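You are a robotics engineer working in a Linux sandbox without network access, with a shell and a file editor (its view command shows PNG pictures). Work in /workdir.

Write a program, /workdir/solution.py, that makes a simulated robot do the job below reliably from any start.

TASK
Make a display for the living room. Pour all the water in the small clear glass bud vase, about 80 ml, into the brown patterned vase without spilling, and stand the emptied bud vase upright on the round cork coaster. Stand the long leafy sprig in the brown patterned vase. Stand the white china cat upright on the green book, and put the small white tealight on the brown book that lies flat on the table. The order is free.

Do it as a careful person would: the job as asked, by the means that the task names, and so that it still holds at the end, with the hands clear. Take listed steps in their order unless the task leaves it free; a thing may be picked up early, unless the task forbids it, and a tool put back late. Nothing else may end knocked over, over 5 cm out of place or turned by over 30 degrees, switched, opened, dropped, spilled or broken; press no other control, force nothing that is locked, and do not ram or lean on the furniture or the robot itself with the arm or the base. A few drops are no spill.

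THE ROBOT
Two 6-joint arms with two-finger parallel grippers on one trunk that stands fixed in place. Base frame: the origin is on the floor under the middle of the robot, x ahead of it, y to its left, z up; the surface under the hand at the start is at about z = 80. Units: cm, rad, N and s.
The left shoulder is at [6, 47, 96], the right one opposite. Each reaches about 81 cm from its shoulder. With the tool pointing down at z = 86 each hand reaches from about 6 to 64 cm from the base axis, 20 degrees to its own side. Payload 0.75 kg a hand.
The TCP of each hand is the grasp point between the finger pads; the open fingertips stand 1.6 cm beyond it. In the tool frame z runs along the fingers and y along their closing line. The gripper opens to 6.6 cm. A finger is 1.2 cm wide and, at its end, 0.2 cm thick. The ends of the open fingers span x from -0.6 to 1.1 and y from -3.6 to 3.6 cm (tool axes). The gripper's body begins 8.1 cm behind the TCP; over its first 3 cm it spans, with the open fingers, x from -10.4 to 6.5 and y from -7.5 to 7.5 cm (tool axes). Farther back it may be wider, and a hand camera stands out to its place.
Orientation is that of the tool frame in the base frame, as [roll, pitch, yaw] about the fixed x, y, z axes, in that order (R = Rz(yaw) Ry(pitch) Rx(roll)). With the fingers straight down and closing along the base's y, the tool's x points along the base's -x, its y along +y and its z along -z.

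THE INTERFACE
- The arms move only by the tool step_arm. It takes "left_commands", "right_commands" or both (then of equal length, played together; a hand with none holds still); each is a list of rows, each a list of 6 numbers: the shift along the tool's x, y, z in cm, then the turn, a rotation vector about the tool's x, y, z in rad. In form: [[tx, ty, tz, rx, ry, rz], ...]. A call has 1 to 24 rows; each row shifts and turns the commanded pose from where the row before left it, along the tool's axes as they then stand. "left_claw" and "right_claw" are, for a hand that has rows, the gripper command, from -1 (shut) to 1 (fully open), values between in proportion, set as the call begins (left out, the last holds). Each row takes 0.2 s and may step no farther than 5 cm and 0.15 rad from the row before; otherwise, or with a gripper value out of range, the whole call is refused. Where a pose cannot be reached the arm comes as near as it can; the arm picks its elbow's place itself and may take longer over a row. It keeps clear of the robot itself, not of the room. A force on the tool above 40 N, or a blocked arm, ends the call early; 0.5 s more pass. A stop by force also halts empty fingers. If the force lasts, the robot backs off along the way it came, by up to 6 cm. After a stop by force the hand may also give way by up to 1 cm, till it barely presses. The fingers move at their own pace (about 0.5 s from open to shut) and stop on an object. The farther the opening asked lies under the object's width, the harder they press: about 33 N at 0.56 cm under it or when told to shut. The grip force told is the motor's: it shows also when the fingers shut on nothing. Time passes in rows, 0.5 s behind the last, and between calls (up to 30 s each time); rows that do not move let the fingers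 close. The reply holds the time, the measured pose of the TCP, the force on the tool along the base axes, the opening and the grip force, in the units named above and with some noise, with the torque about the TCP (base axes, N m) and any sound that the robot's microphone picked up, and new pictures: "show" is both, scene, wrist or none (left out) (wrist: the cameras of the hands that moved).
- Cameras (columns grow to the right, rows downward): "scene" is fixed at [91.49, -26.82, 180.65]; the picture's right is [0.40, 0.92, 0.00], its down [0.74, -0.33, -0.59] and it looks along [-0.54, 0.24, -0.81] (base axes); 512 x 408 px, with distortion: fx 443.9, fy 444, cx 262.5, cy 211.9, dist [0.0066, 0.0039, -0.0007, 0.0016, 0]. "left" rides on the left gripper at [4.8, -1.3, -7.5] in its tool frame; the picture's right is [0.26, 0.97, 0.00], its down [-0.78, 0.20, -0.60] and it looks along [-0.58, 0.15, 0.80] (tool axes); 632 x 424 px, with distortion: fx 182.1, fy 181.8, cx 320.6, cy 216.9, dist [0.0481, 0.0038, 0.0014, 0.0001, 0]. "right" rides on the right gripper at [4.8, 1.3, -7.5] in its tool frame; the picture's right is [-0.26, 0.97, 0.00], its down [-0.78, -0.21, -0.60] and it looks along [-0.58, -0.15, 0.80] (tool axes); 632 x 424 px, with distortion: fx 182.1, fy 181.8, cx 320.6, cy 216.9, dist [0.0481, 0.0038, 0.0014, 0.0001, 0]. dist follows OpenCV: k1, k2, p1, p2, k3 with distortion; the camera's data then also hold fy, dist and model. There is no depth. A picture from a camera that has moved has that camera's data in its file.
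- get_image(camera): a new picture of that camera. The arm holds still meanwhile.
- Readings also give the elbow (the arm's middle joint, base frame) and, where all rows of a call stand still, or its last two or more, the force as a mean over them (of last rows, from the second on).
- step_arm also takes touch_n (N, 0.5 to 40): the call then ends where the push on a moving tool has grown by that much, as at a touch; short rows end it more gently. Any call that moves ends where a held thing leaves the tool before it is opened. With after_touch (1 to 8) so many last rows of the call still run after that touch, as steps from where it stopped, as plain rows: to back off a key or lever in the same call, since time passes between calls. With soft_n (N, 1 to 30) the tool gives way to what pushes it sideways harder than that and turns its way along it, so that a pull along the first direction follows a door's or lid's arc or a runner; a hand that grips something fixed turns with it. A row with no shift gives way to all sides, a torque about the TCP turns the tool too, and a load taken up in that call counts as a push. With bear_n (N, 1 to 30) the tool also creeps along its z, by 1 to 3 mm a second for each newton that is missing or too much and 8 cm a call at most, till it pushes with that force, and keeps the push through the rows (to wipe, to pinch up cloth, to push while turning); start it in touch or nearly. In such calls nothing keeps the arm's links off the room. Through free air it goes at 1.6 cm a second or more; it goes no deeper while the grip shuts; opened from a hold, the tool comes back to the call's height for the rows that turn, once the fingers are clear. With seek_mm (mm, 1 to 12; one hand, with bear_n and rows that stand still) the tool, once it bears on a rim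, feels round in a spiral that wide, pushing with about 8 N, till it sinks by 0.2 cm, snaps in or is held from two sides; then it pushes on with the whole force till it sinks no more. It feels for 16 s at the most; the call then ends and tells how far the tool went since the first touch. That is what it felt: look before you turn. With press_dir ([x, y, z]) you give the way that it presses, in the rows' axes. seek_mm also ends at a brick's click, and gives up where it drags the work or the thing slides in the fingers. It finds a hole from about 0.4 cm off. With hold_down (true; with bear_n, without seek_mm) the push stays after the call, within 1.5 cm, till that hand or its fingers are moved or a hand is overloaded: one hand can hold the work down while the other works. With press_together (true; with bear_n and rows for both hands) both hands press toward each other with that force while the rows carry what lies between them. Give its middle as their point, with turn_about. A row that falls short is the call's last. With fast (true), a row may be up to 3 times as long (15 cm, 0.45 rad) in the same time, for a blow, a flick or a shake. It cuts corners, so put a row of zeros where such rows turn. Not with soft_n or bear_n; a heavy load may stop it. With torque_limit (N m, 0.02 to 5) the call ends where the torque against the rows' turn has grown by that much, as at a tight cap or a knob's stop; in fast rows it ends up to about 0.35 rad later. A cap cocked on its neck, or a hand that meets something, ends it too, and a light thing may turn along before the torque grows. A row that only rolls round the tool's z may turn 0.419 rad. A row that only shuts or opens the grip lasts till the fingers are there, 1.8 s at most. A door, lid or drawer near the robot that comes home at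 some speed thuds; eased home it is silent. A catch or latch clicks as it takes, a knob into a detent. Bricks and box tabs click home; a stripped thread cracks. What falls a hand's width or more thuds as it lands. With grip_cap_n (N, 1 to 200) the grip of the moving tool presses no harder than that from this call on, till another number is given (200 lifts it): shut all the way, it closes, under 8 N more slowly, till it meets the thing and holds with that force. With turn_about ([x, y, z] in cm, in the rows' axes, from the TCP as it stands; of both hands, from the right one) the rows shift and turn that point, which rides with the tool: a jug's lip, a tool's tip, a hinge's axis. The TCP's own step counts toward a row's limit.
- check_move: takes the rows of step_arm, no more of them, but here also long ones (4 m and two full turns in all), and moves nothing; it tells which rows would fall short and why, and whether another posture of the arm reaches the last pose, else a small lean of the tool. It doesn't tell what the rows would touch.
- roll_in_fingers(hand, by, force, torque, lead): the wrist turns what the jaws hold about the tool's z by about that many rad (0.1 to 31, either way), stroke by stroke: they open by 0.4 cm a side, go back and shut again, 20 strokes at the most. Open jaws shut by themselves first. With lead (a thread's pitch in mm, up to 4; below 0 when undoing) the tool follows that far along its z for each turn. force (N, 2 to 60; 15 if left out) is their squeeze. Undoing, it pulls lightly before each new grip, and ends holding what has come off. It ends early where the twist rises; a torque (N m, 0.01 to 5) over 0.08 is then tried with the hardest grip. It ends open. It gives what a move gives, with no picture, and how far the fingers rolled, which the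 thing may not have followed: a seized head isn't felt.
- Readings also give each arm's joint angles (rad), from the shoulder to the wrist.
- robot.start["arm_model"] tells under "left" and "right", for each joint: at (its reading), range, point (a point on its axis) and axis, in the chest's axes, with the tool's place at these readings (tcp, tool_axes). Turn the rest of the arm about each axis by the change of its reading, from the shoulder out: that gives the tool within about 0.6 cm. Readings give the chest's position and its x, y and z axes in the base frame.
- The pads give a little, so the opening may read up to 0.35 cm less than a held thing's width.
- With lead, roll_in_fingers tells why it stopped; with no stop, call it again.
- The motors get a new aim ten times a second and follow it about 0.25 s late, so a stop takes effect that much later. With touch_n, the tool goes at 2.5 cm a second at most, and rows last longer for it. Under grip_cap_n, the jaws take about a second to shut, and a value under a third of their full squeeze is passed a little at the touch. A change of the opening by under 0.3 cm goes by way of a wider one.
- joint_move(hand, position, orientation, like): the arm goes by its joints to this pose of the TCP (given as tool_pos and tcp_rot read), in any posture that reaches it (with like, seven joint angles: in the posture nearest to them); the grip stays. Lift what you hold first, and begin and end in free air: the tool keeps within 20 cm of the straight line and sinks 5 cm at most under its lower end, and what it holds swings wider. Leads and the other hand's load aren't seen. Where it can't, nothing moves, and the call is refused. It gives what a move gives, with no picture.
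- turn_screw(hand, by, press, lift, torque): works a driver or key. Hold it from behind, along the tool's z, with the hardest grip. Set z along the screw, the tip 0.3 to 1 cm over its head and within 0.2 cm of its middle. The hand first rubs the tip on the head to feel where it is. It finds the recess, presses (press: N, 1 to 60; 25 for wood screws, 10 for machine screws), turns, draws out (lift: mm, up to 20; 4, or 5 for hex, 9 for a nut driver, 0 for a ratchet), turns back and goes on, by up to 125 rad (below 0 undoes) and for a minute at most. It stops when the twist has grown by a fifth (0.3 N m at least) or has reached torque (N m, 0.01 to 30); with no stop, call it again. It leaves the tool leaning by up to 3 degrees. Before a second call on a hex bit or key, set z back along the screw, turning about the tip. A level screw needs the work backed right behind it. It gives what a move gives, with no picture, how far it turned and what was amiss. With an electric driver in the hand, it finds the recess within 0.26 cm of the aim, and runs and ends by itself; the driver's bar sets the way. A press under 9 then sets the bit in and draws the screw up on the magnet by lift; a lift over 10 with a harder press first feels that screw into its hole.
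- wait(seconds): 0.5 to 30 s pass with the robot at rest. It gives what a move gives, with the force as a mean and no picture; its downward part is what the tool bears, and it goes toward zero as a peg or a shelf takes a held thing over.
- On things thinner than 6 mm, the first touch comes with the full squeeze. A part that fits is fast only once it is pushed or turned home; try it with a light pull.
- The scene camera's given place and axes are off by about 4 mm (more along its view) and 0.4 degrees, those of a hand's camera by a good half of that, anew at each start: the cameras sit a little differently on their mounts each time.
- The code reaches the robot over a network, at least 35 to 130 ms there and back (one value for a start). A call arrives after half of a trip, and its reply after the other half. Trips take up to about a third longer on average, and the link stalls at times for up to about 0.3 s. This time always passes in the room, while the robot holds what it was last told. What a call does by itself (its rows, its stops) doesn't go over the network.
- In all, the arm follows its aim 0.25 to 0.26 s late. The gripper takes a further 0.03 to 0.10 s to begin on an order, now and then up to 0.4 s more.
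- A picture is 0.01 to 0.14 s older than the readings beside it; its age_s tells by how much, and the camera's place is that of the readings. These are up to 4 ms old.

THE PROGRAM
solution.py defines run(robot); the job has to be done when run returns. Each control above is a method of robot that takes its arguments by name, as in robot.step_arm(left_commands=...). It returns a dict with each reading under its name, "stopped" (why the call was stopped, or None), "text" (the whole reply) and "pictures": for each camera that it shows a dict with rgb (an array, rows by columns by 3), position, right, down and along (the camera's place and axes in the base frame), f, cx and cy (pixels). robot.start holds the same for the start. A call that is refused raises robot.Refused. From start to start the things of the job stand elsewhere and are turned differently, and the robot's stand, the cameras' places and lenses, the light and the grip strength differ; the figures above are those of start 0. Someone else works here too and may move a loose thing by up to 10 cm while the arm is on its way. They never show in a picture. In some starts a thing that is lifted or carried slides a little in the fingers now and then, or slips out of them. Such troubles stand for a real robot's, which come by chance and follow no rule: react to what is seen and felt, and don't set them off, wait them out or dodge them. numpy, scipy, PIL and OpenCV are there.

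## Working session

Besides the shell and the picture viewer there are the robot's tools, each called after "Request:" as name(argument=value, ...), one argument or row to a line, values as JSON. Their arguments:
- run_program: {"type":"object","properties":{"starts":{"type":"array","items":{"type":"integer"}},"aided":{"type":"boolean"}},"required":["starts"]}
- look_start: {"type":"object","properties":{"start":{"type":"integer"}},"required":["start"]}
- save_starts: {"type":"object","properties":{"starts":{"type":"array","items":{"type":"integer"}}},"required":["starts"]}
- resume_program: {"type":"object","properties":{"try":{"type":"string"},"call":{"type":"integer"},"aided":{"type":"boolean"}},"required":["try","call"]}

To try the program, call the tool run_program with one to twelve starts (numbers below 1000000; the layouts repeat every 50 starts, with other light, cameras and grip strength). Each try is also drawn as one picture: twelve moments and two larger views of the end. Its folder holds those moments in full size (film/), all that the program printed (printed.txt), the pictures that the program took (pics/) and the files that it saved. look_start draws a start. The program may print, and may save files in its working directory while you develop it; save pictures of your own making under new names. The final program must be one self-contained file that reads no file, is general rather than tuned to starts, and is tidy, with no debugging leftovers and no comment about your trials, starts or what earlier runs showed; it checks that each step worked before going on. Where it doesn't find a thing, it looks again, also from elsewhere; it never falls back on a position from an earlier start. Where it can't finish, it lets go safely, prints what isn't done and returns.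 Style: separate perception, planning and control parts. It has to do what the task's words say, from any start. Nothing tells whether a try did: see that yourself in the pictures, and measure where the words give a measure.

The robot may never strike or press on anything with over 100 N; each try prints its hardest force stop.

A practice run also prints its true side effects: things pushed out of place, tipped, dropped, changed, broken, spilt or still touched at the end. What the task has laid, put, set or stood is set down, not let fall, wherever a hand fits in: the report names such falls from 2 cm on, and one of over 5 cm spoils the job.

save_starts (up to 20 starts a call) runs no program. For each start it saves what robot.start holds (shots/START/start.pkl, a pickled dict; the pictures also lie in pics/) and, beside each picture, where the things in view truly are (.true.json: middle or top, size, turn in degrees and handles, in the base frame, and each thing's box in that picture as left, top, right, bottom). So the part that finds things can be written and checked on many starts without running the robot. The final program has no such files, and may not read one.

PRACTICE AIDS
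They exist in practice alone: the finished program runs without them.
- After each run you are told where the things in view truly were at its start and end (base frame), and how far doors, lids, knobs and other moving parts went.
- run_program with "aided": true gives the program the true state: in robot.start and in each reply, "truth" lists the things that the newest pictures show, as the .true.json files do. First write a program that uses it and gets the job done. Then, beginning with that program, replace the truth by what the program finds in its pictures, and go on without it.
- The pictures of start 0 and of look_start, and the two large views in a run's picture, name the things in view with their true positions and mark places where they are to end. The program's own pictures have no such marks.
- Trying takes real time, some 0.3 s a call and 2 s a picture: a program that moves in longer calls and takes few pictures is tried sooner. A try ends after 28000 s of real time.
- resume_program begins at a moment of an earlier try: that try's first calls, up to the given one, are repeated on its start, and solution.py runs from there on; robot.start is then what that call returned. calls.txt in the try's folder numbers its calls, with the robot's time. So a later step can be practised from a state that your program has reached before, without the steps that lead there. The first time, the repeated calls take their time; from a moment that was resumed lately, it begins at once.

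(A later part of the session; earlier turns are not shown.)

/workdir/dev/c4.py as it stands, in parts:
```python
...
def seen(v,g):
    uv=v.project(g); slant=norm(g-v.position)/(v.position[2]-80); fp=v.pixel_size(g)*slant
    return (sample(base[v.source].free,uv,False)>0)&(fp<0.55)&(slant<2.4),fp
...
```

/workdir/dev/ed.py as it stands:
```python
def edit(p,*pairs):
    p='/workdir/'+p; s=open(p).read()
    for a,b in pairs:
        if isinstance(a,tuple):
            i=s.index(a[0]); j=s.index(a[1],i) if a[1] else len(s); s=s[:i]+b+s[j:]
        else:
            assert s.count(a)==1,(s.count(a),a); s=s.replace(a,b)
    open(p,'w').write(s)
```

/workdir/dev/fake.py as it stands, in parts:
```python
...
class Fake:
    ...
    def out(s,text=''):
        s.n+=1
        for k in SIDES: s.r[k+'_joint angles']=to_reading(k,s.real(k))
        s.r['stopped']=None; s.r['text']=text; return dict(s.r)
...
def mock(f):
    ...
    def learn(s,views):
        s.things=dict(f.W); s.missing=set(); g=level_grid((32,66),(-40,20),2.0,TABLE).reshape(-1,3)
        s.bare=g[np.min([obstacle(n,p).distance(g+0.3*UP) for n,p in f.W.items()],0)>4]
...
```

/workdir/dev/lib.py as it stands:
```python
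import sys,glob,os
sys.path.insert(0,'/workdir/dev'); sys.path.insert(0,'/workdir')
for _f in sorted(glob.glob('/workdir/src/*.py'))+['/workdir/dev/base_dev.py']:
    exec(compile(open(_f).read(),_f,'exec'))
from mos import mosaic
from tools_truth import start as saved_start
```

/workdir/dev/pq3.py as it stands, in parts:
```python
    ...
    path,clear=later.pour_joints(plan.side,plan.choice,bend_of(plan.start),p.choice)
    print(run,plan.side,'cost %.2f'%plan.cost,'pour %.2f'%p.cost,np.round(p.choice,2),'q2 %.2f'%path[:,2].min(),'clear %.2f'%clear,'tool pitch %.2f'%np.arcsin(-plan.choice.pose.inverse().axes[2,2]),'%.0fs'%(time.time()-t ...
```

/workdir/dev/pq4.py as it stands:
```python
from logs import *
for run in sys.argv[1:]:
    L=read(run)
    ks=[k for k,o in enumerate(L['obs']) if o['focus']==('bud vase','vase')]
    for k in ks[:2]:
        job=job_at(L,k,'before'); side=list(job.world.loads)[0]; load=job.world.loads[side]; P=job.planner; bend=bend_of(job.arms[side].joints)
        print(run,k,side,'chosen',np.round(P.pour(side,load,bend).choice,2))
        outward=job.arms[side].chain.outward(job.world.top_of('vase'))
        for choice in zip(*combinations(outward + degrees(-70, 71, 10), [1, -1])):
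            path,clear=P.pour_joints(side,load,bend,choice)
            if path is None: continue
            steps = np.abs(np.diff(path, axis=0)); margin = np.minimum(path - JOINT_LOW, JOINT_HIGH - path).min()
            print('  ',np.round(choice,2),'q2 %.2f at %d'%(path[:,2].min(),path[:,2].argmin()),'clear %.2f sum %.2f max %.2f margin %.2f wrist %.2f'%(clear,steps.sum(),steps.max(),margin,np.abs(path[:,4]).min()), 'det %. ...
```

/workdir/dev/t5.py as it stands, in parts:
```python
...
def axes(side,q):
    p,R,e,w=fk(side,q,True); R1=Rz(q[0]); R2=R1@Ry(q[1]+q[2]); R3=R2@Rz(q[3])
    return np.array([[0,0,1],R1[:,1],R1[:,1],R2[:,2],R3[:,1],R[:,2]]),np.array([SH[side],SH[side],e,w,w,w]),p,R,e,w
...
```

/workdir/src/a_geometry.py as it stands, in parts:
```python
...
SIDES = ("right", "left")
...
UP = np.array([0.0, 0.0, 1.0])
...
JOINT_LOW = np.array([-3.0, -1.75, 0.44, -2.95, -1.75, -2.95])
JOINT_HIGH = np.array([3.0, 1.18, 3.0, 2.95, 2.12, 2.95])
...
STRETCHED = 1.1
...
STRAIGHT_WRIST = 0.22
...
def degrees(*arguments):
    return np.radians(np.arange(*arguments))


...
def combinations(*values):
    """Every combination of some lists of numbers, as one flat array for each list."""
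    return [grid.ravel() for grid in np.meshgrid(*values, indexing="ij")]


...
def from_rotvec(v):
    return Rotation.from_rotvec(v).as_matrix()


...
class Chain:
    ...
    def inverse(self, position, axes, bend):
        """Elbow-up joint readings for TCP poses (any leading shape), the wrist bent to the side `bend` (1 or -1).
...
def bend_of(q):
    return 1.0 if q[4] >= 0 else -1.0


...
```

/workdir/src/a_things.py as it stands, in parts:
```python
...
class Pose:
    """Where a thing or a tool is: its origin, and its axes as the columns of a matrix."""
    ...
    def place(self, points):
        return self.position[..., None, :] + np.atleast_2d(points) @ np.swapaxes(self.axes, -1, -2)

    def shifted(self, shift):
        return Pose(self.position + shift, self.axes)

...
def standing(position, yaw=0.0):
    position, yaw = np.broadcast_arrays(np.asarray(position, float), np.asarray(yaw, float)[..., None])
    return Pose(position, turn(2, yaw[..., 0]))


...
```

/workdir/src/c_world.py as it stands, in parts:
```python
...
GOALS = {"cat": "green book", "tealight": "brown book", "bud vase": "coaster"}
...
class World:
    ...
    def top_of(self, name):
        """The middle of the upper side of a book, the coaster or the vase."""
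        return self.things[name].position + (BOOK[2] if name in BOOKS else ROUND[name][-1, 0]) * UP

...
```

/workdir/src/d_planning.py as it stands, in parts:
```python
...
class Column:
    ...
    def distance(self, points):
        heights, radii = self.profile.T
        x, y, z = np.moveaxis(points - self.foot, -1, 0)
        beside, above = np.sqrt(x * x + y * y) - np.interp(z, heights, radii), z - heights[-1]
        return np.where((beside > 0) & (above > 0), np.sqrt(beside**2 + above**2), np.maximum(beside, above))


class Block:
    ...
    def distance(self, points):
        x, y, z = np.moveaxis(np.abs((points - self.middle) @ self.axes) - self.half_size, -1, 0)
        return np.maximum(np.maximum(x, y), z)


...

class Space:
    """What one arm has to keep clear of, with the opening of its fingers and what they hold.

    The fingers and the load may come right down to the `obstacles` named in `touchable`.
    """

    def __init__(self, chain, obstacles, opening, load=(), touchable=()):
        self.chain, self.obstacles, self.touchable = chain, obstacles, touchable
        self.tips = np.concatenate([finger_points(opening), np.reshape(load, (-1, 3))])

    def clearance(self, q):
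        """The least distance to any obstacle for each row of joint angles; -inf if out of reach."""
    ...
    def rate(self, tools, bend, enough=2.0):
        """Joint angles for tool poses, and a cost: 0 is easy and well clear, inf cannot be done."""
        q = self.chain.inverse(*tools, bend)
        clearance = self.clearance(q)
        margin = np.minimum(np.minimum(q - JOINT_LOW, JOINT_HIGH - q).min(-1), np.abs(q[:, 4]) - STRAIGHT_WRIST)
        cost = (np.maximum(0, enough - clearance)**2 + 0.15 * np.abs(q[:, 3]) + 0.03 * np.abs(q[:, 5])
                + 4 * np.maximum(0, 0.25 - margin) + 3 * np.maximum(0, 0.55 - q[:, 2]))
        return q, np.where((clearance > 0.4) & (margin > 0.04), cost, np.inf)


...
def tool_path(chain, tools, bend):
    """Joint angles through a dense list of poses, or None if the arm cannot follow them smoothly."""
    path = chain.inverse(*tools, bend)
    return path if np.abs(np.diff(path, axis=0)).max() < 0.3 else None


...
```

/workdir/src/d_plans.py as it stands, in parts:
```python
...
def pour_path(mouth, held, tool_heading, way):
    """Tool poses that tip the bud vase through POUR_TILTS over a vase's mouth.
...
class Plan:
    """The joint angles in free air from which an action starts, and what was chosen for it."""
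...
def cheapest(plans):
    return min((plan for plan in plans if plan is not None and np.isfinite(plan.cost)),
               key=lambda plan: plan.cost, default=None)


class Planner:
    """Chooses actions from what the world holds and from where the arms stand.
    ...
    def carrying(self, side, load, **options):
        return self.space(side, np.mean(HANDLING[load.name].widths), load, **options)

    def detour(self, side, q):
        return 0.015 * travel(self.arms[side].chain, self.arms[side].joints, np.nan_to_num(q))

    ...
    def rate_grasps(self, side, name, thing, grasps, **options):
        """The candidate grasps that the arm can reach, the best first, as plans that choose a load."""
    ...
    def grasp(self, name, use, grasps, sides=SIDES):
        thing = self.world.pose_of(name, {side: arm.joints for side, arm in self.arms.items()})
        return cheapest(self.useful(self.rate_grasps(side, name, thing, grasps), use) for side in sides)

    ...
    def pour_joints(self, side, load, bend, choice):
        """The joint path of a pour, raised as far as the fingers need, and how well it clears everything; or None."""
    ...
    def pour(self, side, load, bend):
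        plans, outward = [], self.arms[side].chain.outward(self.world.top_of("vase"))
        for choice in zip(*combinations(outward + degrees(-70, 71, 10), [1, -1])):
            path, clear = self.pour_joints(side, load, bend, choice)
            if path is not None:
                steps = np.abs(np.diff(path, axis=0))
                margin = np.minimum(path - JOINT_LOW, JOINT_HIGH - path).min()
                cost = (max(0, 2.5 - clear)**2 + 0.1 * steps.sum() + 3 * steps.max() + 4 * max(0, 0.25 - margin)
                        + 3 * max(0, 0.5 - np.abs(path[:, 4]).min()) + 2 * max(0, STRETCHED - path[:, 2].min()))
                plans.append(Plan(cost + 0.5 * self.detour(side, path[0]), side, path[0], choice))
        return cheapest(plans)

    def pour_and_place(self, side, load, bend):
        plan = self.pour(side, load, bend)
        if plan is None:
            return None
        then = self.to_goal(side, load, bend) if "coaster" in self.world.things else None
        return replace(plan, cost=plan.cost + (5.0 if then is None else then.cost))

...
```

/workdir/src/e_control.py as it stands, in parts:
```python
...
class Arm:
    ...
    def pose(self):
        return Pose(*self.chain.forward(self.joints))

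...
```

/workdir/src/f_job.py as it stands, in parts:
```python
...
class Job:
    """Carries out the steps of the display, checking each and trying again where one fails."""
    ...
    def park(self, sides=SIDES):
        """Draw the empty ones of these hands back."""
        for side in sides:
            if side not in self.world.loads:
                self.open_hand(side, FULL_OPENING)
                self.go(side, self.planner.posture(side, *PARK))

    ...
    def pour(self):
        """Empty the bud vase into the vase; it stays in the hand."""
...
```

```bash
cd /workdir/dev && export OMP_NUM_THREADS=1 OPENBLAS_NUM_THREADS=1 && ls ../shots | tr '\n' ' ' && cat fake.py | head -80
```

```text
0 1 10 11 12 13 14 15 16 17 18 19 2 20 21 22 23 24 25 26 27 28 29 3 30 31 32 33 34 35 36 37 4 5 6 7 8 9 # kinematic stand-in for the robot with mocked perception, to catch programming errors before a try
from lib import *
import lib, json, os, traceback
def free_inverse(ch,p,A,near):
    g=lib.__dict__; lo,hi,sw=g['JOINT_LOW'],g['JOINT_HIGH'],g['STRAIGHT_WRIST']
    g['JOINT_LOW'],g['JOINT_HIGH'],g['STRAIGHT_WRIST']=lo-0.11,hi+0.11,0
    qs=[ch.inverse(p,A,b) for b in (1.,-1.)]
    g['JOINT_LOW'],g['JOINT_HIGH'],g['STRAIGHT_WRIST']=lo,hi,sw
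    return min(qs,key=lambda q:np.nan_to_num(np.abs(q-near).sum(),nan=np.inf))
WIDTH={'cat':3.85,'tealight':3.65,'bud vase':1.6,'sprig':0.44}
class Fake:
    class Refused(Exception): pass
    def __init__(s,i,seed=None):
        s.start=saved_start(i); s.r=dict(s.start); s.q={k:from_reading(k,s.r[k+'_joint angles']) for k in SIDES}
        s.q={k:q-Arm(None,k).lag(q)[0] for k,q in s.q.items()}
        s.n=s.p=0; s.W=saved_world(i); s.held={}; s.low=(9,''); s.rng=np.random.default_rng(seed); s.move=None if seed is None else s.rng.choice(list(HANDLING)+['vase','coaster'])
        s.notes=[]; s.act={}
    def real(s,k):
        a=Arm(None,k); a.payload=HANDLING[s.held[k][0]].mass if k in s.held else 0
        sag,fr=a.lag(s.q[k]); s.act[k]=np.clip(s.act.get(k,s.q[k]+sag),s.q[k]+sag-fr,s.q[k]+sag+fr); return s.act[k]
    def tool(s,k): return Pose(*NOMINAL[k].forward(s.real(k)))
    def out(s,text=''):
        s.n+=1
        for k in SIDES: s.r[k+'_joint angles']=to_reading(k,s.real(k))
        s.r['stopped']=None; s.r['text']=text; return dict(s.r)
    def joint_move(s,hand,position,orientation,like): s.q[hand]=from_reading(hand,like); return s.out()
    def wait(s,seconds): s.r['t']+=seconds; return s.out()
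    def get_image(s,camera): s.p+=1; return {'pictures':s.start['pictures']}
    def disturb(s,side):
        if s.move is None or any(n==s.move for n,_ in s.held.values()): return
        p=s.W[s.move]; mid=p.place(surface(s.move)).mean(0)
        if norm(s.tool(side).position-mid)<(22 if s.move=='vase' else 14):
            for _ in range(50):
                new=p.shifted(s.rng.uniform(5,10)*heading(np.array(s.rng.uniform(0,6.3)))); pts=new.place(surface(s.move))
                if pts[:,0].min()>27 and all(obstacle(n,o).distance(pts).min()>2 for n,o in s.W.items() if n!=s.move):
                    s.W[s.move]=new; s.notes.append(f'moved {s.move} {(new.position-p.position)[:2]}'); break
            s.move=None
    def step_arm(s,**k):
        for side in SIDES:
            if side+'_claw' in k:
                o=3.3*(k[side+'_claw']+1); t=s.tool(side)
                if side in s.held and o>WIDTH[s.held[side][0]]+0.2: s.held.pop(side)
                if o<0.1:
                    for n,w in WIDTH.items():
                        pts=s.W[n].place(np.linspace(0,{'sprig':19,'bud vase':12,'cat':9,'tealight':1,'vase':0}[n],40)[:,None]*UP)
                        if norm(pts-t.place([0.37,0,0.8])).min()<1.5: o=w; s.held[side]=(n,t.inverse()*s.W[n])
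                s.r[side+'_opening']=o
            for row in k.get(side+'_commands',[]):
                assert norm(np.array(row[:3]))<=5 and norm(np.array(row[3:]))<=0.15
                p,A=NOMINAL[side].forward(s.q[side]); q=free_inverse(NOMINAL[side],p+A@row[:3],A@from_rotvec(row[3:]),s.q[side])
                if not np.isfinite(q).all(): s.notes.append(f'!!! unreachable row {s.q[side]}'); return s.out('out of reach')
                if np.abs(q-s.q[side]).max()>0.5: s.notes.append(f'!!! jump {s.q[side]} {q}')
                s.q[side]=q; s.r['t']+=0.2; s.real(side)
                if side in s.held: s.W[s.held[side][0]]=s.tool(side)*s.held[side][1]
                for n,o in s.W.items():
                    if all(n!=h for h,_ in s.held.values()):
                        c=Space(NOMINAL[side],{n:obstacle(n,o)},6,(),(n,)).clearance(s.real(side))[0]
                        s.low=min(s.low,(round(float(c),2),n))
            if side+'_commands' in k: s.disturb(side)
        s.r['t']+=0.6
        return s.out()
def mock(f):
    Calibration.fit=lambda s,v:True
    Rig.look=lambda s,c:(setattr(f,'p',f.p+1),type('V',(),dict(joints=s.joints,source=c)))[1]
    def learn(s,views):
        s.things=dict(f.W); s.missing=set(); g=level_grid((32,66),(-40,20),2.0,TABLE).reshape(-1,3)
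        s.bare=g[np.min([obstacle(n,p).distance(g+0.3*UP) for n,p in f.W.items()],0)>4]
    def search(s,name,views,reach=np.inf): s.things[name]=f.W[name]; s.missing.discard(name); return True
    def follow(s,name,views,measure):
        p=f.W[name]
        if name!='sprig': p=standing(at_height(p.position,s.things[name].position[2]),bearing(p.axes[:,0]))
        s.things[name]=p
    def follow_load(s,side,views): s.loads[side].pose=s.tool(side,views[-1].joints).inverse()*f.W[s.loads[side].name]
    World.learn,World.search,World.follow,World.follow_load=learn,search,follow,follow_load
    World.water_line=lambda s,v:0.0; World.leaves_over_vase=lambda s,v:1.0
PICK=Job.pick
if __name__=='__main__':
    for a in sys.argv[1:]:
        i,_,seed=a.partition(':'); f=Fake(int(i),int(seed) if seed else None); mock(f); t=time.process_time()
        picks=[]; Job.pick=lambda s,n,u,*a_: (lambda r:(picks.append(n[0]+r[0].upper()+('*' if u.__name__ in ('offer','to_middle') else '')),r)[1])(PICK(s,n,u,*a_))
```

```bash
cd /workdir/dev && export OMP_NUM_THREADS=1 OPENBLAS_NUM_THREADS=1 && cat > pq5.py <<'E'
from fake import *
rng=np.random.default_rng(0)
for i in map(int,sys.argv[1:]):
    f=Fake(i); mock(f); job=Job(f); job.world.learn(None); job.park()
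    for n in ('cat','tealight'): job.world.things[n]=standing(job.world.top_of(GOALS[n]))
    t=time.process_time()
    plan=job.planner.grasp('bud vase',Planner.pour_and_place,bud_grasps); t=time.process_time()-t
    if plan is None: print(i,'none'); continue
    later=Planner(job.arms,job.world,True); out=[]
    job.world.things.pop('bud vase')
    for k in range(4):
        load=plan.choice if k==0 else replace(plan.choice,pose=Pose(plan.choice.pose.position+rng.normal(size=3)*0.2,from_rotvec(rng.normal(size=3)*0.03)@plan.choice.pose.axes))
        p=later.pour(plan.side,load,bend_of(plan.start))
        if p is None: out.append('NONE'); continue
        path,clear=later.pour_joints(plan.side,load,bend_of(plan.start),p.choice); out.append('%.2f/%.2f'%(path[:,2].min(),np.abs(path[:,4]).min()))
    print(i,plan.side[0],'cost %.2f'%plan.cost,'pitch %.2f'%np.arcsin(-plan.choice.pose.inverse().axes[2,2]),out,'%.1fs'%t,flush=True)
E
(python3 pq5.py $(seq 0 18) > /tmp/a.txt &  python3 pq5.py $(seq 19 37) > /tmp/b.txt; wait); cat /tmp/a.txt /tmp/b.txt
```

```text
0 r cost 2.08 pitch 0.26 ['1.21/0.67', '1.20/0.64', '1.18/0.63', '1.20/0.65'] 0.5s
1 r cost 2.10 pitch 0.26 ['1.32/0.51', '1.29/0.47', '1.29/0.48', '1.33/0.52'] 0.5s
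2 r cost 2.00 pitch 0.26 ['2.00/0.51', '1.21/0.82', '2.03/0.58', '1.25/0.87'] 0.6s
3 r cost 2.13 pitch 0.26 ['1.36/0.52', '1.05/0.59', '1.37/0.54', '1.35/0.52'] 0.5s
4 r cost 2.06 pitch 0.26 ['1.16/0.66', '1.12/0.63', '1.11/0.64', '1.13/0.63'] 0.5s
5 r cost 2.10 pitch 0.26 ['1.10/0.64', '1.37/0.53', '1.34/0.54', '1.33/0.49'] 0.5s
6 r cost 2.08 pitch 0.26 ['1.31/0.50', '1.31/0.51', '1.33/0.54', '1.29/0.49'] 0.5s
7 r cost 2.04 pitch 0.26 ['1.25/0.68', '1.22/0.63', '1.86/0.51', '1.69/0.51'] 0.5s
8 r cost 2.20 pitch 0.26 ['1.17/0.46', '1.11/0.41', '1.15/0.46', '1.17/0.48'] 0.4s
9 r cost 2.09 pitch 0.26 ['1.16/0.66', '1.41/0.55', '1.43/0.58', '1.08/0.55'] 0.5s
10 r cost 2.18 pitch 0.26 ['1.33/0.70', '1.31/0.68', '1.26/0.60', '1.28/0.63'] 0.5s
11 r cost 2.14 pitch 0.26 ['1.25/0.49', '1.19/0.40', '1.21/0.46', '1.22/0.47'] 0.4s
12 r cost 2.07 pitch 0.26 ['1.15/0.65', '1.37/0.53', '1.62/0.50', '1.61/0.50'] 0.5s
13 r cost 2.14 pitch 0.26 ['1.32/0.51', 'NONE', '1.58/0.51', '1.31/0.52'] 0.5s
14 r cost 2.06 pitch 0.26 ['1.23/0.67', '1.21/0.64', '1.17/0.62', '1.17/0.60'] 0.5s
15 r cost 2.15 pitch 0.26 ['1.37/1.08', '1.34/1.03', '1.37/1.10', '1.33/1.02'] 0.7s
16 r cost 2.21 pitch 0.26 ['1.16/0.46', '1.17/0.49', '1.12/0.40', '1.17/0.47'] 0.4s
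17 r cost 2.12 pitch 0.26 ['2.05/0.53', '2.04/0.51', '1.30/0.85', '1.30/0.84'] 0.6s
18 r cost 2.17 pitch 0.26 ['1.21/0.48', '1.21/0.48', '1.22/0.49', '1.17/0.43'] 0.8s
19 r cost 2.07 pitch 0.26 ['1.35/0.70', '1.34/0.68', '1.33/0.66', '1.34/0.68'] 0.5s
20 r cost 2.12 pitch 0.26 ['1.35/0.70', '1.33/0.67', '1.33/0.67', '1.76/0.52'] 0.5s
21 r cost 2.19 pitch 0.26 ['1.24/0.68', '1.20/0.62', '1.69/0.54', '1.24/0.67'] 0.5s
22 r cost 2.13 pitch 0.26 ['1.26/0.49', '1.23/0.44', '1.28/0.51', '1.26/0.49'] 0.5s
23 r cost 2.86 pitch 0.26 ['1.05/0.24', '0.64/0.33', '0.61/0.34', '0.65/0.33'] 0.3s
24 r cost 2.19 pitch 0.26 ['1.40/0.71', '1.94/0.50', '1.93/0.50', '1.10/0.82'] 0.6s
25 r cost 2.19 pitch 0.26 ['1.26/0.68', '1.26/0.68', '1.70/0.52', '1.24/0.67'] 0.5s
26 r cost 2.15 pitch 0.26 ['1.24/0.48', '1.21/0.44', '1.28/0.55', '1.26/0.51'] 0.4s
27 r cost 2.19 pitch 0.26 ['1.37/0.90', '1.32/0.85', '2.08/0.54', '2.09/0.57'] 0.6s
28 l cost 4.33 pitch 0.35 ['1.28/1.16', '1.27/1.16', '1.29/1.18', 'NONE'] 1.7s
29 r cost 3.50 pitch 0.35 ['1.17/0.75', '1.14/0.73', '1.09/0.66', '1.11/0.68'] 0.5s
30 r cost 3.60 pitch 0.35 ['1.26/0.77', '1.21/0.69', '1.21/0.74', '1.23/0.75'] 0.6s
31 r cost 3.46 pitch 0.35 ['1.24/0.95', '1.19/0.95', '1.24/1.00', '1.21/1.01'] 0.7s
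32 r cost 2.15 pitch 0.26 ['1.28/0.50', 'NONE', '1.34/0.58', '1.27/0.50'] 0.5s
33 r cost 2.05 pitch 0.26 ['1.24/0.68', '1.22/0.64', '1.19/0.63', '1.18/0.60'] 0.5s
34 r cost 2.09 pitch 0.26 ['1.29/0.50', '1.23/0.43', '1.28/0.51', '1.22/0.43'] 0.5s
35 r cost 2.08 pitch 0.26 ['1.12/0.65', '1.38/0.56', '1.08/0.59', '1.12/0.66'] 0.5s
36 r cost 2.12 pitch 0.26 ['1.24/0.67', '1.23/0.66', '1.22/0.63', '1.22/0.63'] 0.5s
37 r cost 2.34 pitch 0.26 ['1.07/0.44', '1.07/0.44', '1.08/0.45', '1.03/0.39'] 0.4s
```

```bash
cd /workdir/dev && export OMP_NUM_THREADS=1 OPENBLAS_NUM_THREADS=1 && cat > pq6.py <<'E'
from fake import *
rng=np.random.default_rng(0)
for i in map(int,sys.argv[1:]):
    f=Fake(i); mock(f); job=Job(f); job.world.learn(None); job.park()
    for n in ('cat','tealight'): job.world.things[n]=standing(job.world.top_of(GOALS[n]))
    plan=job.planner.grasp('bud vase',Planner.pour_and_place,bud_grasps)
    later=Planner(job.arms,job.world,True); side=plan.side; bend=bend_of(plan.start)
    job.world.things.pop('bud vase'); p0=later.pour(side,plan.choice,bend); bad=0
    for k in range(40):
        d,r=rng.normal(size=3)*0.2,rng.normal(size=3)*0.03
        load=replace(plan.choice,pose=Pose(plan.choice.pose.position+d,from_rotvec(r)@plan.choice.pose.axes))
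        p=later.pour(side,load,bend)
        if p is None:
            bad+=1
            space, tools = later.carrying(side, load), pour_path(later.world.top_of("vase"), load.pose, *p0.choice)
            g=space.obstacles["vase"].distance(tools.place(space.tips)).min(1)
            rise = np.clip(1.0 - g.min(), 0, 1.8)
            path = tool_path(space.chain, tools.shifted(rise * UP), bend)
            print(i,d.round(2),np.degrees(r).round(1),'gap %.2f at %d rise %.2f'%(g.min(),g.argmin(),rise), None if path is None else (space.clearance(path[::3]).min().round(2),later.carrying(side,load,touchable=('vase',)).clearance(path[::3]).min().round(2), later.carrying(side,load,touchable=('vase',)).clearance(path[::3]).argmin()*6))
    print(i,'bad',bad)
E
python3 pq6.py 13 32 28
```

```text
13 [-0.25 -0.24 -0.35] [-1.7 -5.3 -2. ] gap -0.46 at 38 rise 1.46 (np.float64(0.39), np.float64(0.39), np.int64(96))
13 bad 1
32 [ 0.03  0.28 -0.08] [-0.4 -6.7  0.8] gap -0.69 at 38 rise 1.69 (np.float64(0.31), np.float64(0.31), np.int64(96))
32 bad 1
28 [-0.04 -0.13 -0.05] [-1.3 -4.2 -2.1] gap -0.56 at 38 rise 1.56 (np.float64(0.3), np.float64(0.46), np.int64(96))
28 bad 1
```

```bash
cd /workdir/dev && export OMP_NUM_THREADS=1 OPENBLAS_NUM_THREADS=1 && python3 - <<'E'
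from ed import edit
edit('src/d_plans.py',("outward + degrees(-70, 71, 10), [1, -1])","outward + degrees(-70, 71, 2.5), [1, -1])"),
("+ 2 * max(0, STRETCHED - path[:, 2].min()))\n                plans.append(Plan(cost + 0.5 * self.detour(side, path[0]), side, path[0], choice))\n        return cheapest(plans)\n\n    def pour_and","+ 6 * max(0, STRETCHED - path[:, 2].min()))\n                plans.append(Plan(cost + 0.5 * self.detour(side, path[0]), side, path[0], choice))\n        return cheapest(plans)\n\n    def pour_and"))
E
python3 pq5.py 23 37 8 28 29 30 3; python3 pq4.py 023_start73 013_start23 | grep chosen
```

```text
23 r cost 2.84 pitch 0.26 ['1.11/0.22', '0.96/0.24', '0.84/0.25', '0.95/0.24'] 0.7s
37 r cost 2.36 pitch 0.26 ['1.14/0.41', '1.10/0.37', '1.11/0.37', '1.15/0.42'] 0.9s
8 r cost 2.14 pitch 0.26 ['1.10/0.49', '1.13/0.41', '1.26/0.50', '1.10/0.49'] 1.1s
28 l cost 4.33 pitch 0.35 ['1.28/1.16', '1.24/1.13', '1.28/1.17', '1.25/1.16'] 4.1s
29 r cost 3.50 pitch 0.35 ['1.10/0.79', '1.13/0.72', '1.12/0.73', '1.15/0.72'] 1.7s
30 r cost 3.60 pitch 0.35 ['1.13/0.84', '1.14/0.85', '1.10/0.86', '1.16/0.77'] 1.9s
3 r cost 2.12 pitch 0.26 ['1.17/0.61', '1.24/0.58', '1.48/0.51', '1.15/0.60'] 1.3s
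023_start73 15 right chosen [0.59 1.  ]
023_start73 22 right chosen [ 0.98 -1.  ]
013_start23 12 right chosen [ 0.98 -1.  ]
013_start23 13 right chosen [ 1.07 -1.  ]
```

```bash
cd /workdir/dev && export OMP_NUM_THREADS=1 OPENBLAS_NUM_THREADS=1 && python3 - <<'E'
from ed import edit
edit('src/d_planning.py',("        margin = np.minimum(np.minimum(q - JOINT_LOW, JOINT_HIGH - q).min(-1), np.abs(q[:, 4]) - STRAIGHT_WRIST)\n","        margin = leeway(q)\n"),
("class Space:\n",'''def leeway(q):
    """How far rows of joint angles are from the joints' limits and from a straight wrist."""
    return np.minimum(np.minimum(q - JOINT_LOW, JOINT_HIGH - q).min(-1), np.abs(q[:, 4]) - STRAIGHT_WRIST)


class Space:
'''))
edit('src/d_plans.py',(("        for choice in zip(*combinations(outward + degrees(-70, 71, 2.5)","    def pour_and_place"),'''        for choice in zip(*combinations(outward + degrees(-70, 71, 3), [1, -1])):
            path, clear = self.pour_joints(side, load, bend, choice)
            if path is not None and leeway(path).min() > 0.04:
                steps = np.abs(np.diff(path, axis=0))
                cost = (max(0, 2.5 - clear)**2 + 0.1 * steps.sum() + 3 * steps.max()
                        + 4 * max(0, 0.28 - leeway(path).min()) + 5 * max(0, STRETCHED + 0.1 - path[:, 2].min()))
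                plans.append(Plan(cost + 0.5 * self.detour(side, path[0]), side, path[0], choice))
        return cheapest(plans)

'''))
E
(python3 pq5.py $(seq 0 18) > /tmp/a.txt &  python3 pq5.py $(seq 19 37) > /tmp/b.txt; wait); cat /tmp/a.txt /tmp/b.txt; python3 pq4.py 023_start73 013_start23 | grep chosen
```

```text
0 r cost 2.08 pitch 0.26 ['1.24/0.65', '1.25/0.62', '1.21/0.61', '1.25/0.62'] 1.4s
1 r cost 2.10 pitch 0.26 ['1.25/0.54', '1.22/0.51', '1.24/0.50', '1.28/0.55'] 1.3s
2 r cost 2.00 pitch 0.26 ['2.03/0.51', '1.21/0.82', '2.09/0.58', '1.22/0.88'] 1.5s
3 r cost 2.12 pitch 0.26 ['1.21/0.59', '1.25/0.50', '1.33/0.56', '1.23/0.58'] 1.1s
4 r cost 2.06 pitch 0.26 ['1.27/0.60', '1.26/0.56', '1.23/0.58', '1.27/0.56'] 1.2s
5 r cost 2.10 pitch 0.26 ['1.21/0.59', '1.22/0.60', '1.36/0.53', '1.21/0.55'] 1.3s
6 r cost 2.08 pitch 0.26 ['1.24/0.54', '1.24/0.54', '1.42/0.50', '1.22/0.53'] 1.3s
7 r cost 2.04 pitch 0.26 ['1.28/0.66', '1.27/0.61', '1.87/0.51', '1.67/0.51'] 1.3s
8 r cost 2.27 pitch 0.26 ['1.20/0.45', '1.21/0.37', '1.23/0.43', '1.20/0.47'] 0.9s
9 r cost 2.09 pitch 0.26 ['1.26/0.60', '1.34/0.58', '1.55/0.52', '1.19/0.50'] 1.3s
10 r cost 2.18 pitch 0.26 ['1.28/0.72', '1.20/0.73', '1.20/0.63', '1.22/0.66'] 1.4s
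11 r cost 2.13 pitch 0.26 ['1.20/0.51', '1.21/0.39', '1.24/0.45', '1.22/0.47'] 1.1s
12 r cost 2.07 pitch 0.26 ['1.26/0.60', '1.37/0.53', '1.60/0.50', '1.61/0.50'] 1.3s
13 r cost 2.14 pitch 0.26 ['1.25/0.54', 'NONE', '1.56/0.51', '1.31/0.52'] 1.2s
14 r cost 2.06 pitch 0.26 ['1.26/0.66', '1.26/0.61', '1.20/0.61', '1.27/0.55'] 1.4s
15 r cost 2.15 pitch 0.26 ['1.30/1.12', '1.27/1.07', '1.37/1.10', '1.27/1.07'] 1.9s
16 r cost 2.31 pitch 0.26 ['1.19/0.45', '1.19/0.48', '1.22/0.35', '1.19/0.46'] 1.0s
17 r cost 2.12 pitch 0.26 ['2.06/0.53', '2.09/0.52', '1.22/0.89', '1.20/0.90'] 1.7s
18 r cost 2.19 pitch 0.26 ['1.21/0.48', '1.21/0.48', '1.25/0.48', '1.20/0.42'] 2.1s
19 r cost 2.07 pitch 0.26 ['1.31/0.73', '1.24/0.73', '1.20/0.73', '1.24/0.74'] 1.5s
20 r cost 2.12 pitch 0.26 ['1.23/0.77', '1.20/0.74', '1.23/0.73', '1.81/0.51'] 1.4s
21 r cost 2.19 pitch 0.26 ['1.27/0.66', '1.25/0.59', '1.74/0.52', '1.27/0.66'] 1.2s
22 r cost 2.12 pitch 0.26 ['1.21/0.51', '1.23/0.44', '1.23/0.54', '1.21/0.51'] 1.0s
23 r cost 3.72 pitch 0.26 ['0.96/0.27', '0.83/0.27', '0.77/0.29', '0.83/0.27'] 1.9s
24 r cost 2.19 pitch 0.26 ['1.28/0.78', '1.95/0.50', '1.95/0.50', '1.27/0.74'] 1.4s
25 r cost 2.19 pitch 0.26 ['1.29/0.67', '1.36/0.63', '1.75/0.50', '1.27/0.66'] 1.3s
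26 r cost 2.16 pitch 0.26 ['1.19/0.51', '1.23/0.42', '1.35/0.52', '1.26/0.51'] 1.0s
27 r cost 2.18 pitch 0.26 ['2.10/0.54', '1.25/0.89', '2.13/0.55', '2.11/0.57'] 1.7s
28 l cost 4.33 pitch 0.35 ['1.30/1.14', '1.25/1.18', '1.27/1.20', 'NONE'] 3.1s
29 r cost 3.50 pitch 0.35 ['1.22/0.72', '1.22/0.69', '1.22/0.58', '1.24/0.61'] 1.4s
30 r cost 3.60 pitch 0.35 ['1.24/0.78', '1.21/0.69', '1.21/0.74', '1.21/0.77'] 1.7s
31 r cost 3.46 pitch 0.35 ['1.24/0.95', '1.26/0.91', '1.24/1.00', '1.23/0.99'] 1.8s
32 r cost 2.14 pitch 0.26 ['1.20/0.53', 'NONE', '1.53/0.50', '1.27/0.50'] 1.3s
33 r cost 2.05 pitch 0.26 ['1.27/0.66', '1.27/0.61', '1.22/0.61', '1.21/0.59'] 1.4s
34 r cost 2.08 pitch 0.26 ['1.21/0.53', '1.23/0.43', '1.28/0.51', '1.22/0.43'] 1.3s
35 r cost 2.07 pitch 0.26 ['1.23/0.59', '1.46/0.52', '1.22/0.52', '1.26/0.60'] 1.4s
36 r cost 2.12 pitch 0.26 ['1.27/0.66', '1.26/0.65', '1.27/0.61', '1.25/0.61'] 1.3s
37 r cost 2.53 pitch 0.26 ['1.23/0.37', '1.23/0.37', '1.19/0.41', '1.22/0.31'] 0.8s
023_start73 15 right chosen [0.53 1.  ]
023_start73 22 right chosen [ 1.05 -1.  ]
013_start23 12 right chosen [ 1.05 -1.  ]
013_start23 13 right chosen [ 1.1 -1. ]
```

```bash
cd /workdir/dev && export OMP_NUM_THREADS=1 OPENBLAS_NUM_THREADS=1 && cat > pq7.py <<'E'
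from fake import *
for i in map(int,sys.argv[1:]):
    f=Fake(i); mock(f); job=Job(f); job.world.learn(None); job.park()
    for n in ('cat','tealight'): job.world.things[n]=standing(job.world.top_of(GOALS[n]))
    print(i,{n:job.world.things[n].position[:2].round(0) for n in ('vase','bud vase','coaster')})
    later=Planner(job.arms,job.world,True)
    for side in SIDES:
        plans=job.planner.rate_grasps(side,'bud vase',job.world.things['bud vase'],bud_grasps); seen=set()
        for k,plan in enumerate(plans):
            pitch=round(np.degrees(np.arcsin(-plan.choice.pose.inverse().axes[2,2]))); bend=bend_of(plan.start)
            if (pitch,bend) in seen: continue
            seen.add((pitch,bend)); p=later.pour(side,plan.choice,bend)
            if p is None: print(side,k,pitch,bend,'%.2f'%plan.cost,'none'); continue
            path,clear=later.pour_joints(side,plan.choice,bend,p.choice)
            print(side,k,pitch,bend,'%.2f pour %.2f q2 %.2f wrist %.2f clear %.2f'%(plan.cost,p.cost,path[:,2].min(),np.abs(path[:,4]).min(),clear))
E
python3 pq7.py 23 37 28
```

```text
23 {'vase': array([54.,  3.]), 'bud vase': array([ 55., -24.]), 'coaster': array([ 37., -16.])}
right 0 20 -1.0 0.12 none
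right 1 15 -1.0 0.21 pour 4.47 q2 0.96 wrist 0.27 clear 1.53
right 8 25 -1.0 0.43 none
right 23 30 -1.0 0.68 none
right 27 25 1.0 0.75 pour 9.29 q2 1.04 wrist 0.26 clear -0.05
right 47 20 1.0 0.80 pour 5.14 q2 1.04 wrist 0.44 clear 0.76
right 55 30 1.0 0.83 none
right 77 35 1.0 0.90 none
right 87 35 -1.0 0.95 none
right 91 15 1.0 0.96 pour 2.32 q2 1.17 wrist 0.45 clear 1.53
right 95 40 1.0 0.97 none
right 115 45 1.0 1.03 none
right 119 50 1.0 1.04 none
right 141 40 -1.0 1.15 none
right 171 45 -1.0 1.34 none
right 188 50 -1.0 1.53 none
37 {'vase': array([49.,  3.]), 'bud vase': array([ 51., -31.]), 'coaster': array([ 41., -16.])}
right 0 20 -1.0 0.08 pour 5.85 q2 1.13 wrist 0.26 clear 0.76
right 1 25 -1.0 0.17 pour 11.52 q2 0.72 wrist 0.27 clear -0.05
right 2 15 -1.0 0.21 pour 2.72 q2 1.23 wrist 0.37 clear 1.53
right 19 30 -1.0 0.60 none
right 33 25 1.0 0.77 pour 7.84 q2 1.17 wrist 0.46 clear -0.05
right 47 20 1.0 0.82 pour 4.04 q2 1.22 wrist 0.59 clear 0.76
right 65 30 1.0 0.86 none
right 77 35 -1.0 0.91 none
right 85 35 1.0 0.94 none
right 93 15 1.0 0.97 pour 1.91 q2 1.24 wrist 0.73 clear 1.53
right 113 40 1.0 1.01 none
right 123 45 1.0 1.07 none
right 131 40 -1.0 1.10 none
right 141 50 1.0 1.14 none
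right 163 45 -1.0 1.30 none
right 187 50 -1.0 1.50 none
28 {'vase': array([49., 10.]), 'bud vase': array([51., -7.]), 'coaster': array([ 38., -17.])}
right 0 15 -1.0 0.21 pour 6.65 q2 0.54 wrist 0.27 clear 1.53
right 1 20 -1.0 0.36 none
right 8 25 -1.0 0.51 none
right 20 25 1.0 0.71 pour 10.16 q2 0.84 wrist 0.28 clear -0.05
right 32 20 1.0 0.78 pour 6.09 q2 0.91 wrist 0.36 clear 0.76
right 38 30 1.0 0.79 none
right 48 30 -1.0 0.80 none
right 56 35 1.0 0.85 none
right 60 50 1.0 0.87 none
right 73 45 1.0 0.90 none
right 75 40 1.0 0.92 none
right 81 15 1.0 0.94 pour 3.26 q2 1.01 wrist 0.43 clear 1.53
right 109 35 -1.0 1.00 none
right 145 40 -1.0 1.20 none
right 173 45 -1.0 1.37 none
right 193 50 -1.0 1.56 none
left 0 25 1.0 0.61 pour 7.46 q2 1.26 wrist 1.03 clear -0.05
left 1 35 1.0 0.67 none
left 2 30 1.0 0.68 none
left 3 20 -1.0 0.68 pour 4.24 q2 1.25 wrist 0.65 clear 0.76
left 4 20 1.0 0.69 pour 3.93 q2 1.30 wrist 1.14 clear 0.76
left 5 25 -1.0 0.72 pour 7.88 q2 1.21 wrist 0.52 clear -0.05
left 6 40 1.0 0.74 none
left 8 15 -1.0 0.76 pour 2.03 q2 1.29 wrist 0.76 clear 1.53
left 9 50 1.0 0.79 none
left 13 45 1.0 0.83 none
left 14 15 1.0 0.88 pour 1.80 q2 1.30 wrist 1.26 clear 1.53
left 15 30 -1.0 0.91 none
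left 26 35 -1.0 1.07 none
left 35 40 -1.0 1.27 none
left 40 45 -1.0 1.49 none
```

```bash
cd /workdir/dev && export OMP_NUM_THREADS=1 OPENBLAS_NUM_THREADS=1 && grep -n "(1.0, -1.0)\|rate_grasps" ../src/*.py *.py | cut -c1-170; sed -n 80,120p fake.py
```

```text
../src/d_plans.py:230:    def rate_grasps(self, side, name, thing, grasps, **options):
../src/d_plans.py:235:        for bend in (1.0, -1.0):
../src/d_plans.py:258:        return cheapest(self.useful(self.rate_grasps(side, name, thing, grasps), use) for side in sides)
../src/d_plans.py:355:                takes = self.rate_grasps(OTHER[side], "sprig", poses[k], offered_stem_grasps, other_joints=starts[k])
../src/d_plans.py:376:        for bend in (1.0, -1.0):
../src/d_plans.py:388:        options = [NOMINAL[side].inverse(position, axes, bend) for bend in (1.0, -1.0)]
g1.py:5:    t=time.process_time(); takes=P.rate_grasps('right','sprig',sp,offered_stem_grasps); print(len(takes),time.process_time()-t)
pq7.py:8:        plans=job.planner.rate_grasps(side,'bud vase',job.world.things['bud vase'],bud_grasps); seen=set()
sol_exp3.py:111:    for sign in (1.0, -1.0):
        picks=[]; Job.pick=lambda s,n,u,*a_: (lambda r:(picks.append(n[0]+r[0].upper()+('*' if u.__name__ in ('offer','to_middle') else '')),r)[1])(PICK(s,n,u,*a_))
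        try: run(f)
        except Exception: traceback.print_exc()
        W=f.W; off=[round(float(norm((W[a_].position-W[b].position)[:2])),1) for a_,b in list(GOALS.items())+[('sprig','vase')]]
        print(a,'calls',f.n,'pics',f.p,'t',round(f.r['t']),'cpu',round(time.process_time()-t),'low',f.low,'off',off,*picks,f.notes[:4],flush=True)
```

```bash
cd /workdir/dev && export OMP_NUM_THREADS=1 OPENBLAS_NUM_THREADS=1 && time (python3 fake.py $(seq 0 18) > /tmp/a0.txt 2>&1 &  python3 fake.py $(seq 19 37) > /tmp/b0.txt 2>&1; wait); cat /tmp/a0.txt /tmp/b0.txt | cut -c1-150
```

```text
0 calls 123 pics 97 t 351 cpu 12 low (1.13, 'sprig') off [0.0, 0.0, 0.0, 0.1] cL tR bR sR []
1 calls 122 pics 94 t 349 cpu 12 low (1.64, 'sprig') off [0.0, 0.0, 0.0, 0.1] cL tR bR sR []
2 calls 134 pics 103 t 373 cpu 14 low (1.9, 'vase') off [0.0, 0.0, 0.0, 0.0] cL tR bR sL* sR []
3 calls 123 pics 94 t 346 cpu 11 low (1.9, 'vase') off [0.0, 0.0, 0.0, 0.1] cL tR bR sR []
4 calls 119 pics 94 t 341 cpu 11 low (1.9, 'vase') off [0.0, 0.0, 0.0, 0.1] cL tR bR sR []
Trouble: the sprig could not be brought within reach.
Trouble: the sprig could not be brought within reach.
Trouble: the sprig could not be brought within reach.
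Trouble: the sprig could not be brought within reach.
Trouble: the sprig could not be brought within reach.
Not done: stand the sprig in the vase.
5 calls 292 pics 211 t 880 cpu 27 low (1.9, 'vase') off [0.0, 0.0, 0.0, 22.6] cL tR bR []
Trouble: the sprig could not be brought within reach.
Trouble: the sprig could not be brought within reach.
Trouble: the sprig could not be brought within reach.
Trouble: the sprig could not be brought within reach.
Trouble: the sprig could not be brought within reach.
Not done: stand the sprig in the vase.
6 calls 293 pics 211 t 884 cpu 27 low (1.9, 'vase') off [0.0, 0.0, 0.0, 21.7] cL tR bR []
7 calls 135 pics 103 t 381 cpu 14 low (1.9, 'vase') off [0.0, 0.0, 0.0, 0.0] cL tR bR sL* sR []
8 calls 125 pics 97 t 360 cpu 12 low (1.13, 'sprig') off [0.0, 0.0, 0.0, 0.1] cL tR bR sR []
9 calls 119 pics 94 t 339 cpu 12 low (0.78, 'sprig') off [0.0, 0.0, 0.0, 0.1] cL tR bR sR []
10 calls 133 pics 103 t 377 cpu 14 low (1.9, 'vase') off [0.0, 0.0, 0.0, 0.0] cL tR bR sL* sR []
11 calls 123 pics 94 t 353 cpu 12 low (1.64, 'sprig') off [0.0, 0.0, 0.0, 0.1] cL tR bR sR []
12 calls 124 pics 97 t 353 cpu 11 low (1.13, 'sprig') off [0.0, 0.0, 0.0, 0.1] cL tR bR sR []
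13 calls 121 pics 94 t 344 cpu 11 low (1.64, 'sprig') off [0.0, 0.0, 0.0, 0.1] cL tR bR sR []
14 calls 121 pics 94 t 342 cpu 12 low (0.78, 'sprig') off [0.0, 0.0, 0.0, 0.1] cL tR bR sR []
15 calls 120 pics 94 t 343 cpu 14 low (1.64, 'sprig') off [0.0, 0.0, 0.0, 0.1] cL tR bR sR []
16 calls 120 pics 94 t 343 cpu 11 low (1.77, 'sprig') off [0.0, 0.0, 0.0, 0.1] cL tR bR sR []
17 calls 123 pics 94 t 356 cpu 15 low (1.9, 'vase') off [0.0, 0.0, 0.0, 0.1] cL tR bR sR []
18 calls 122 pics 94 t 345 cpu 13 low (1.64, 'sprig') off [0.0, 0.0, 0.0, 0.1] cL tR bR sR []
19 calls 134 pics 103 t 379 cpu 14 low (1.9, 'vase') off [0.0, 0.0, 0.0, 0.0] cL tR bR sL* sR []
20 calls 134 pics 103 t 382 cpu 14 low (1.9, 'vase') off [0.0, 0.0, 0.0, 0.0] cL tR bR sL* sR []
21 calls 122 pics 94 t 347 cpu 11 low (1.64, 'sprig') off [0.0, 0.0, 0.0, 0.1] cL tR bR sR []
22 calls 119 pics 94 t 339 cpu 11 low (1.46, 'vase') off [0.0, 0.0, 0.0, 0.1] cL tR bR sR []
Trouble: the sprig could not be brought within reach.
Trouble: the sprig could not be brought within reach.
Trouble: the sprig could not be brought within reach.
Trouble: the sprig could not be brought within reach.
Trouble: the sprig could not be brought within reach.
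Not done: stand the sprig in the vase.
23 calls 315 pics 211 t 919 cpu 31 low (1.13, 'vase') off [0.0, 0.0, 0.0, 14.0] cL tR bR []
24 calls 119 pics 94 t 339 cpu 13 low (0.29, 'sprig') off [0.0, 0.0, 0.0, 0.1] cL tR bR sR []
25 calls 121 pics 94 t 343 cpu 13 low (0.68, 'vase') off [0.0, 0.0, 0.0, 0.1] cL tR bR sR []
26 calls 120 pics 94 t 342 cpu 12 low (1.64, 'sprig') off [0.0, 0.0, 0.0, 0.1] cL tR bR sR []
27 calls 122 pics 94 t 344 cpu 14 low (1.9, 'vase') off [0.0, 0.0, 0.0, 0.1] cL tR bR sR []
28 calls 124 pics 97 t 352 cpu 21 low (1.13, 'sprig') off [0.0, 0.0, 0.0, 0.1] cL tR bL sR []
29 calls 119 pics 94 t 344 cpu 13 low (1.43, 'vase') off [0.0, 0.0, 0.0, 0.1] cL tR bR sR []
30 calls 122 pics 94 t 353 cpu 15 low (1.17, 'sprig') off [0.0, 0.0, 0.0, 0.1] cL tR bR sR []
31 calls 120 pics 94 t 347 cpu 14 low (1.43, 'vase') off [0.0, 0.0, 0.0, 0.1] cL tR bR sR []
32 calls 121 pics 97 t 342 cpu 12 low (0.31, 'sprig') off [0.0, 0.0, 0.0, 0.1] cL tR bR sR []
33 calls 121 pics 94 t 347 cpu 12 low (1.9, 'vase') off [0.0, 0.0, 0.0, 0.1] cL tR bR sR []
Trouble: the sprig could not be brought within reach.
Trouble: the sprig could not be brought within reach.
Trouble: the sprig could not be brought within reach.
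Trouble: the sprig could not be brought within reach.
Trouble: the sprig could not be brought within reach.
Not done: stand the sprig in the vase.
34 calls 292 pics 211 t 877 cpu 27 low (1.9, 'vase') off [0.0, 0.0, 0.0, 21.3] cL tR bR []
35 calls 123 pics 97 t 350 cpu 12 low (1.9, 'vase') off [0.0, 0.0, 0.0, 0.1] cL tR bR sR []
Trouble: the sprig could not be brought within reach.
Trouble: the sprig could not be brought within reach.
Trouble: the sprig could not be brought within reach.
Trouble: the sprig could not be brought within reach.
Trouble: the sprig could not be brought within reach.
Not done: stand the sprig in the vase.
36 calls 296 pics 211 t 886 cpu 24 low (1.9, 'vase') off [0.0, 0.0, 0.0, 22.5] cL tR bR []
37 calls 120 pics 94 t 342 cpu 12 low (1.64, 'sprig') off [0.0, 0.0, 0.0, 0.1] cL tR bR sR []
real	4m57.192s
user	9m15.859s
sys	0m6.515s
```

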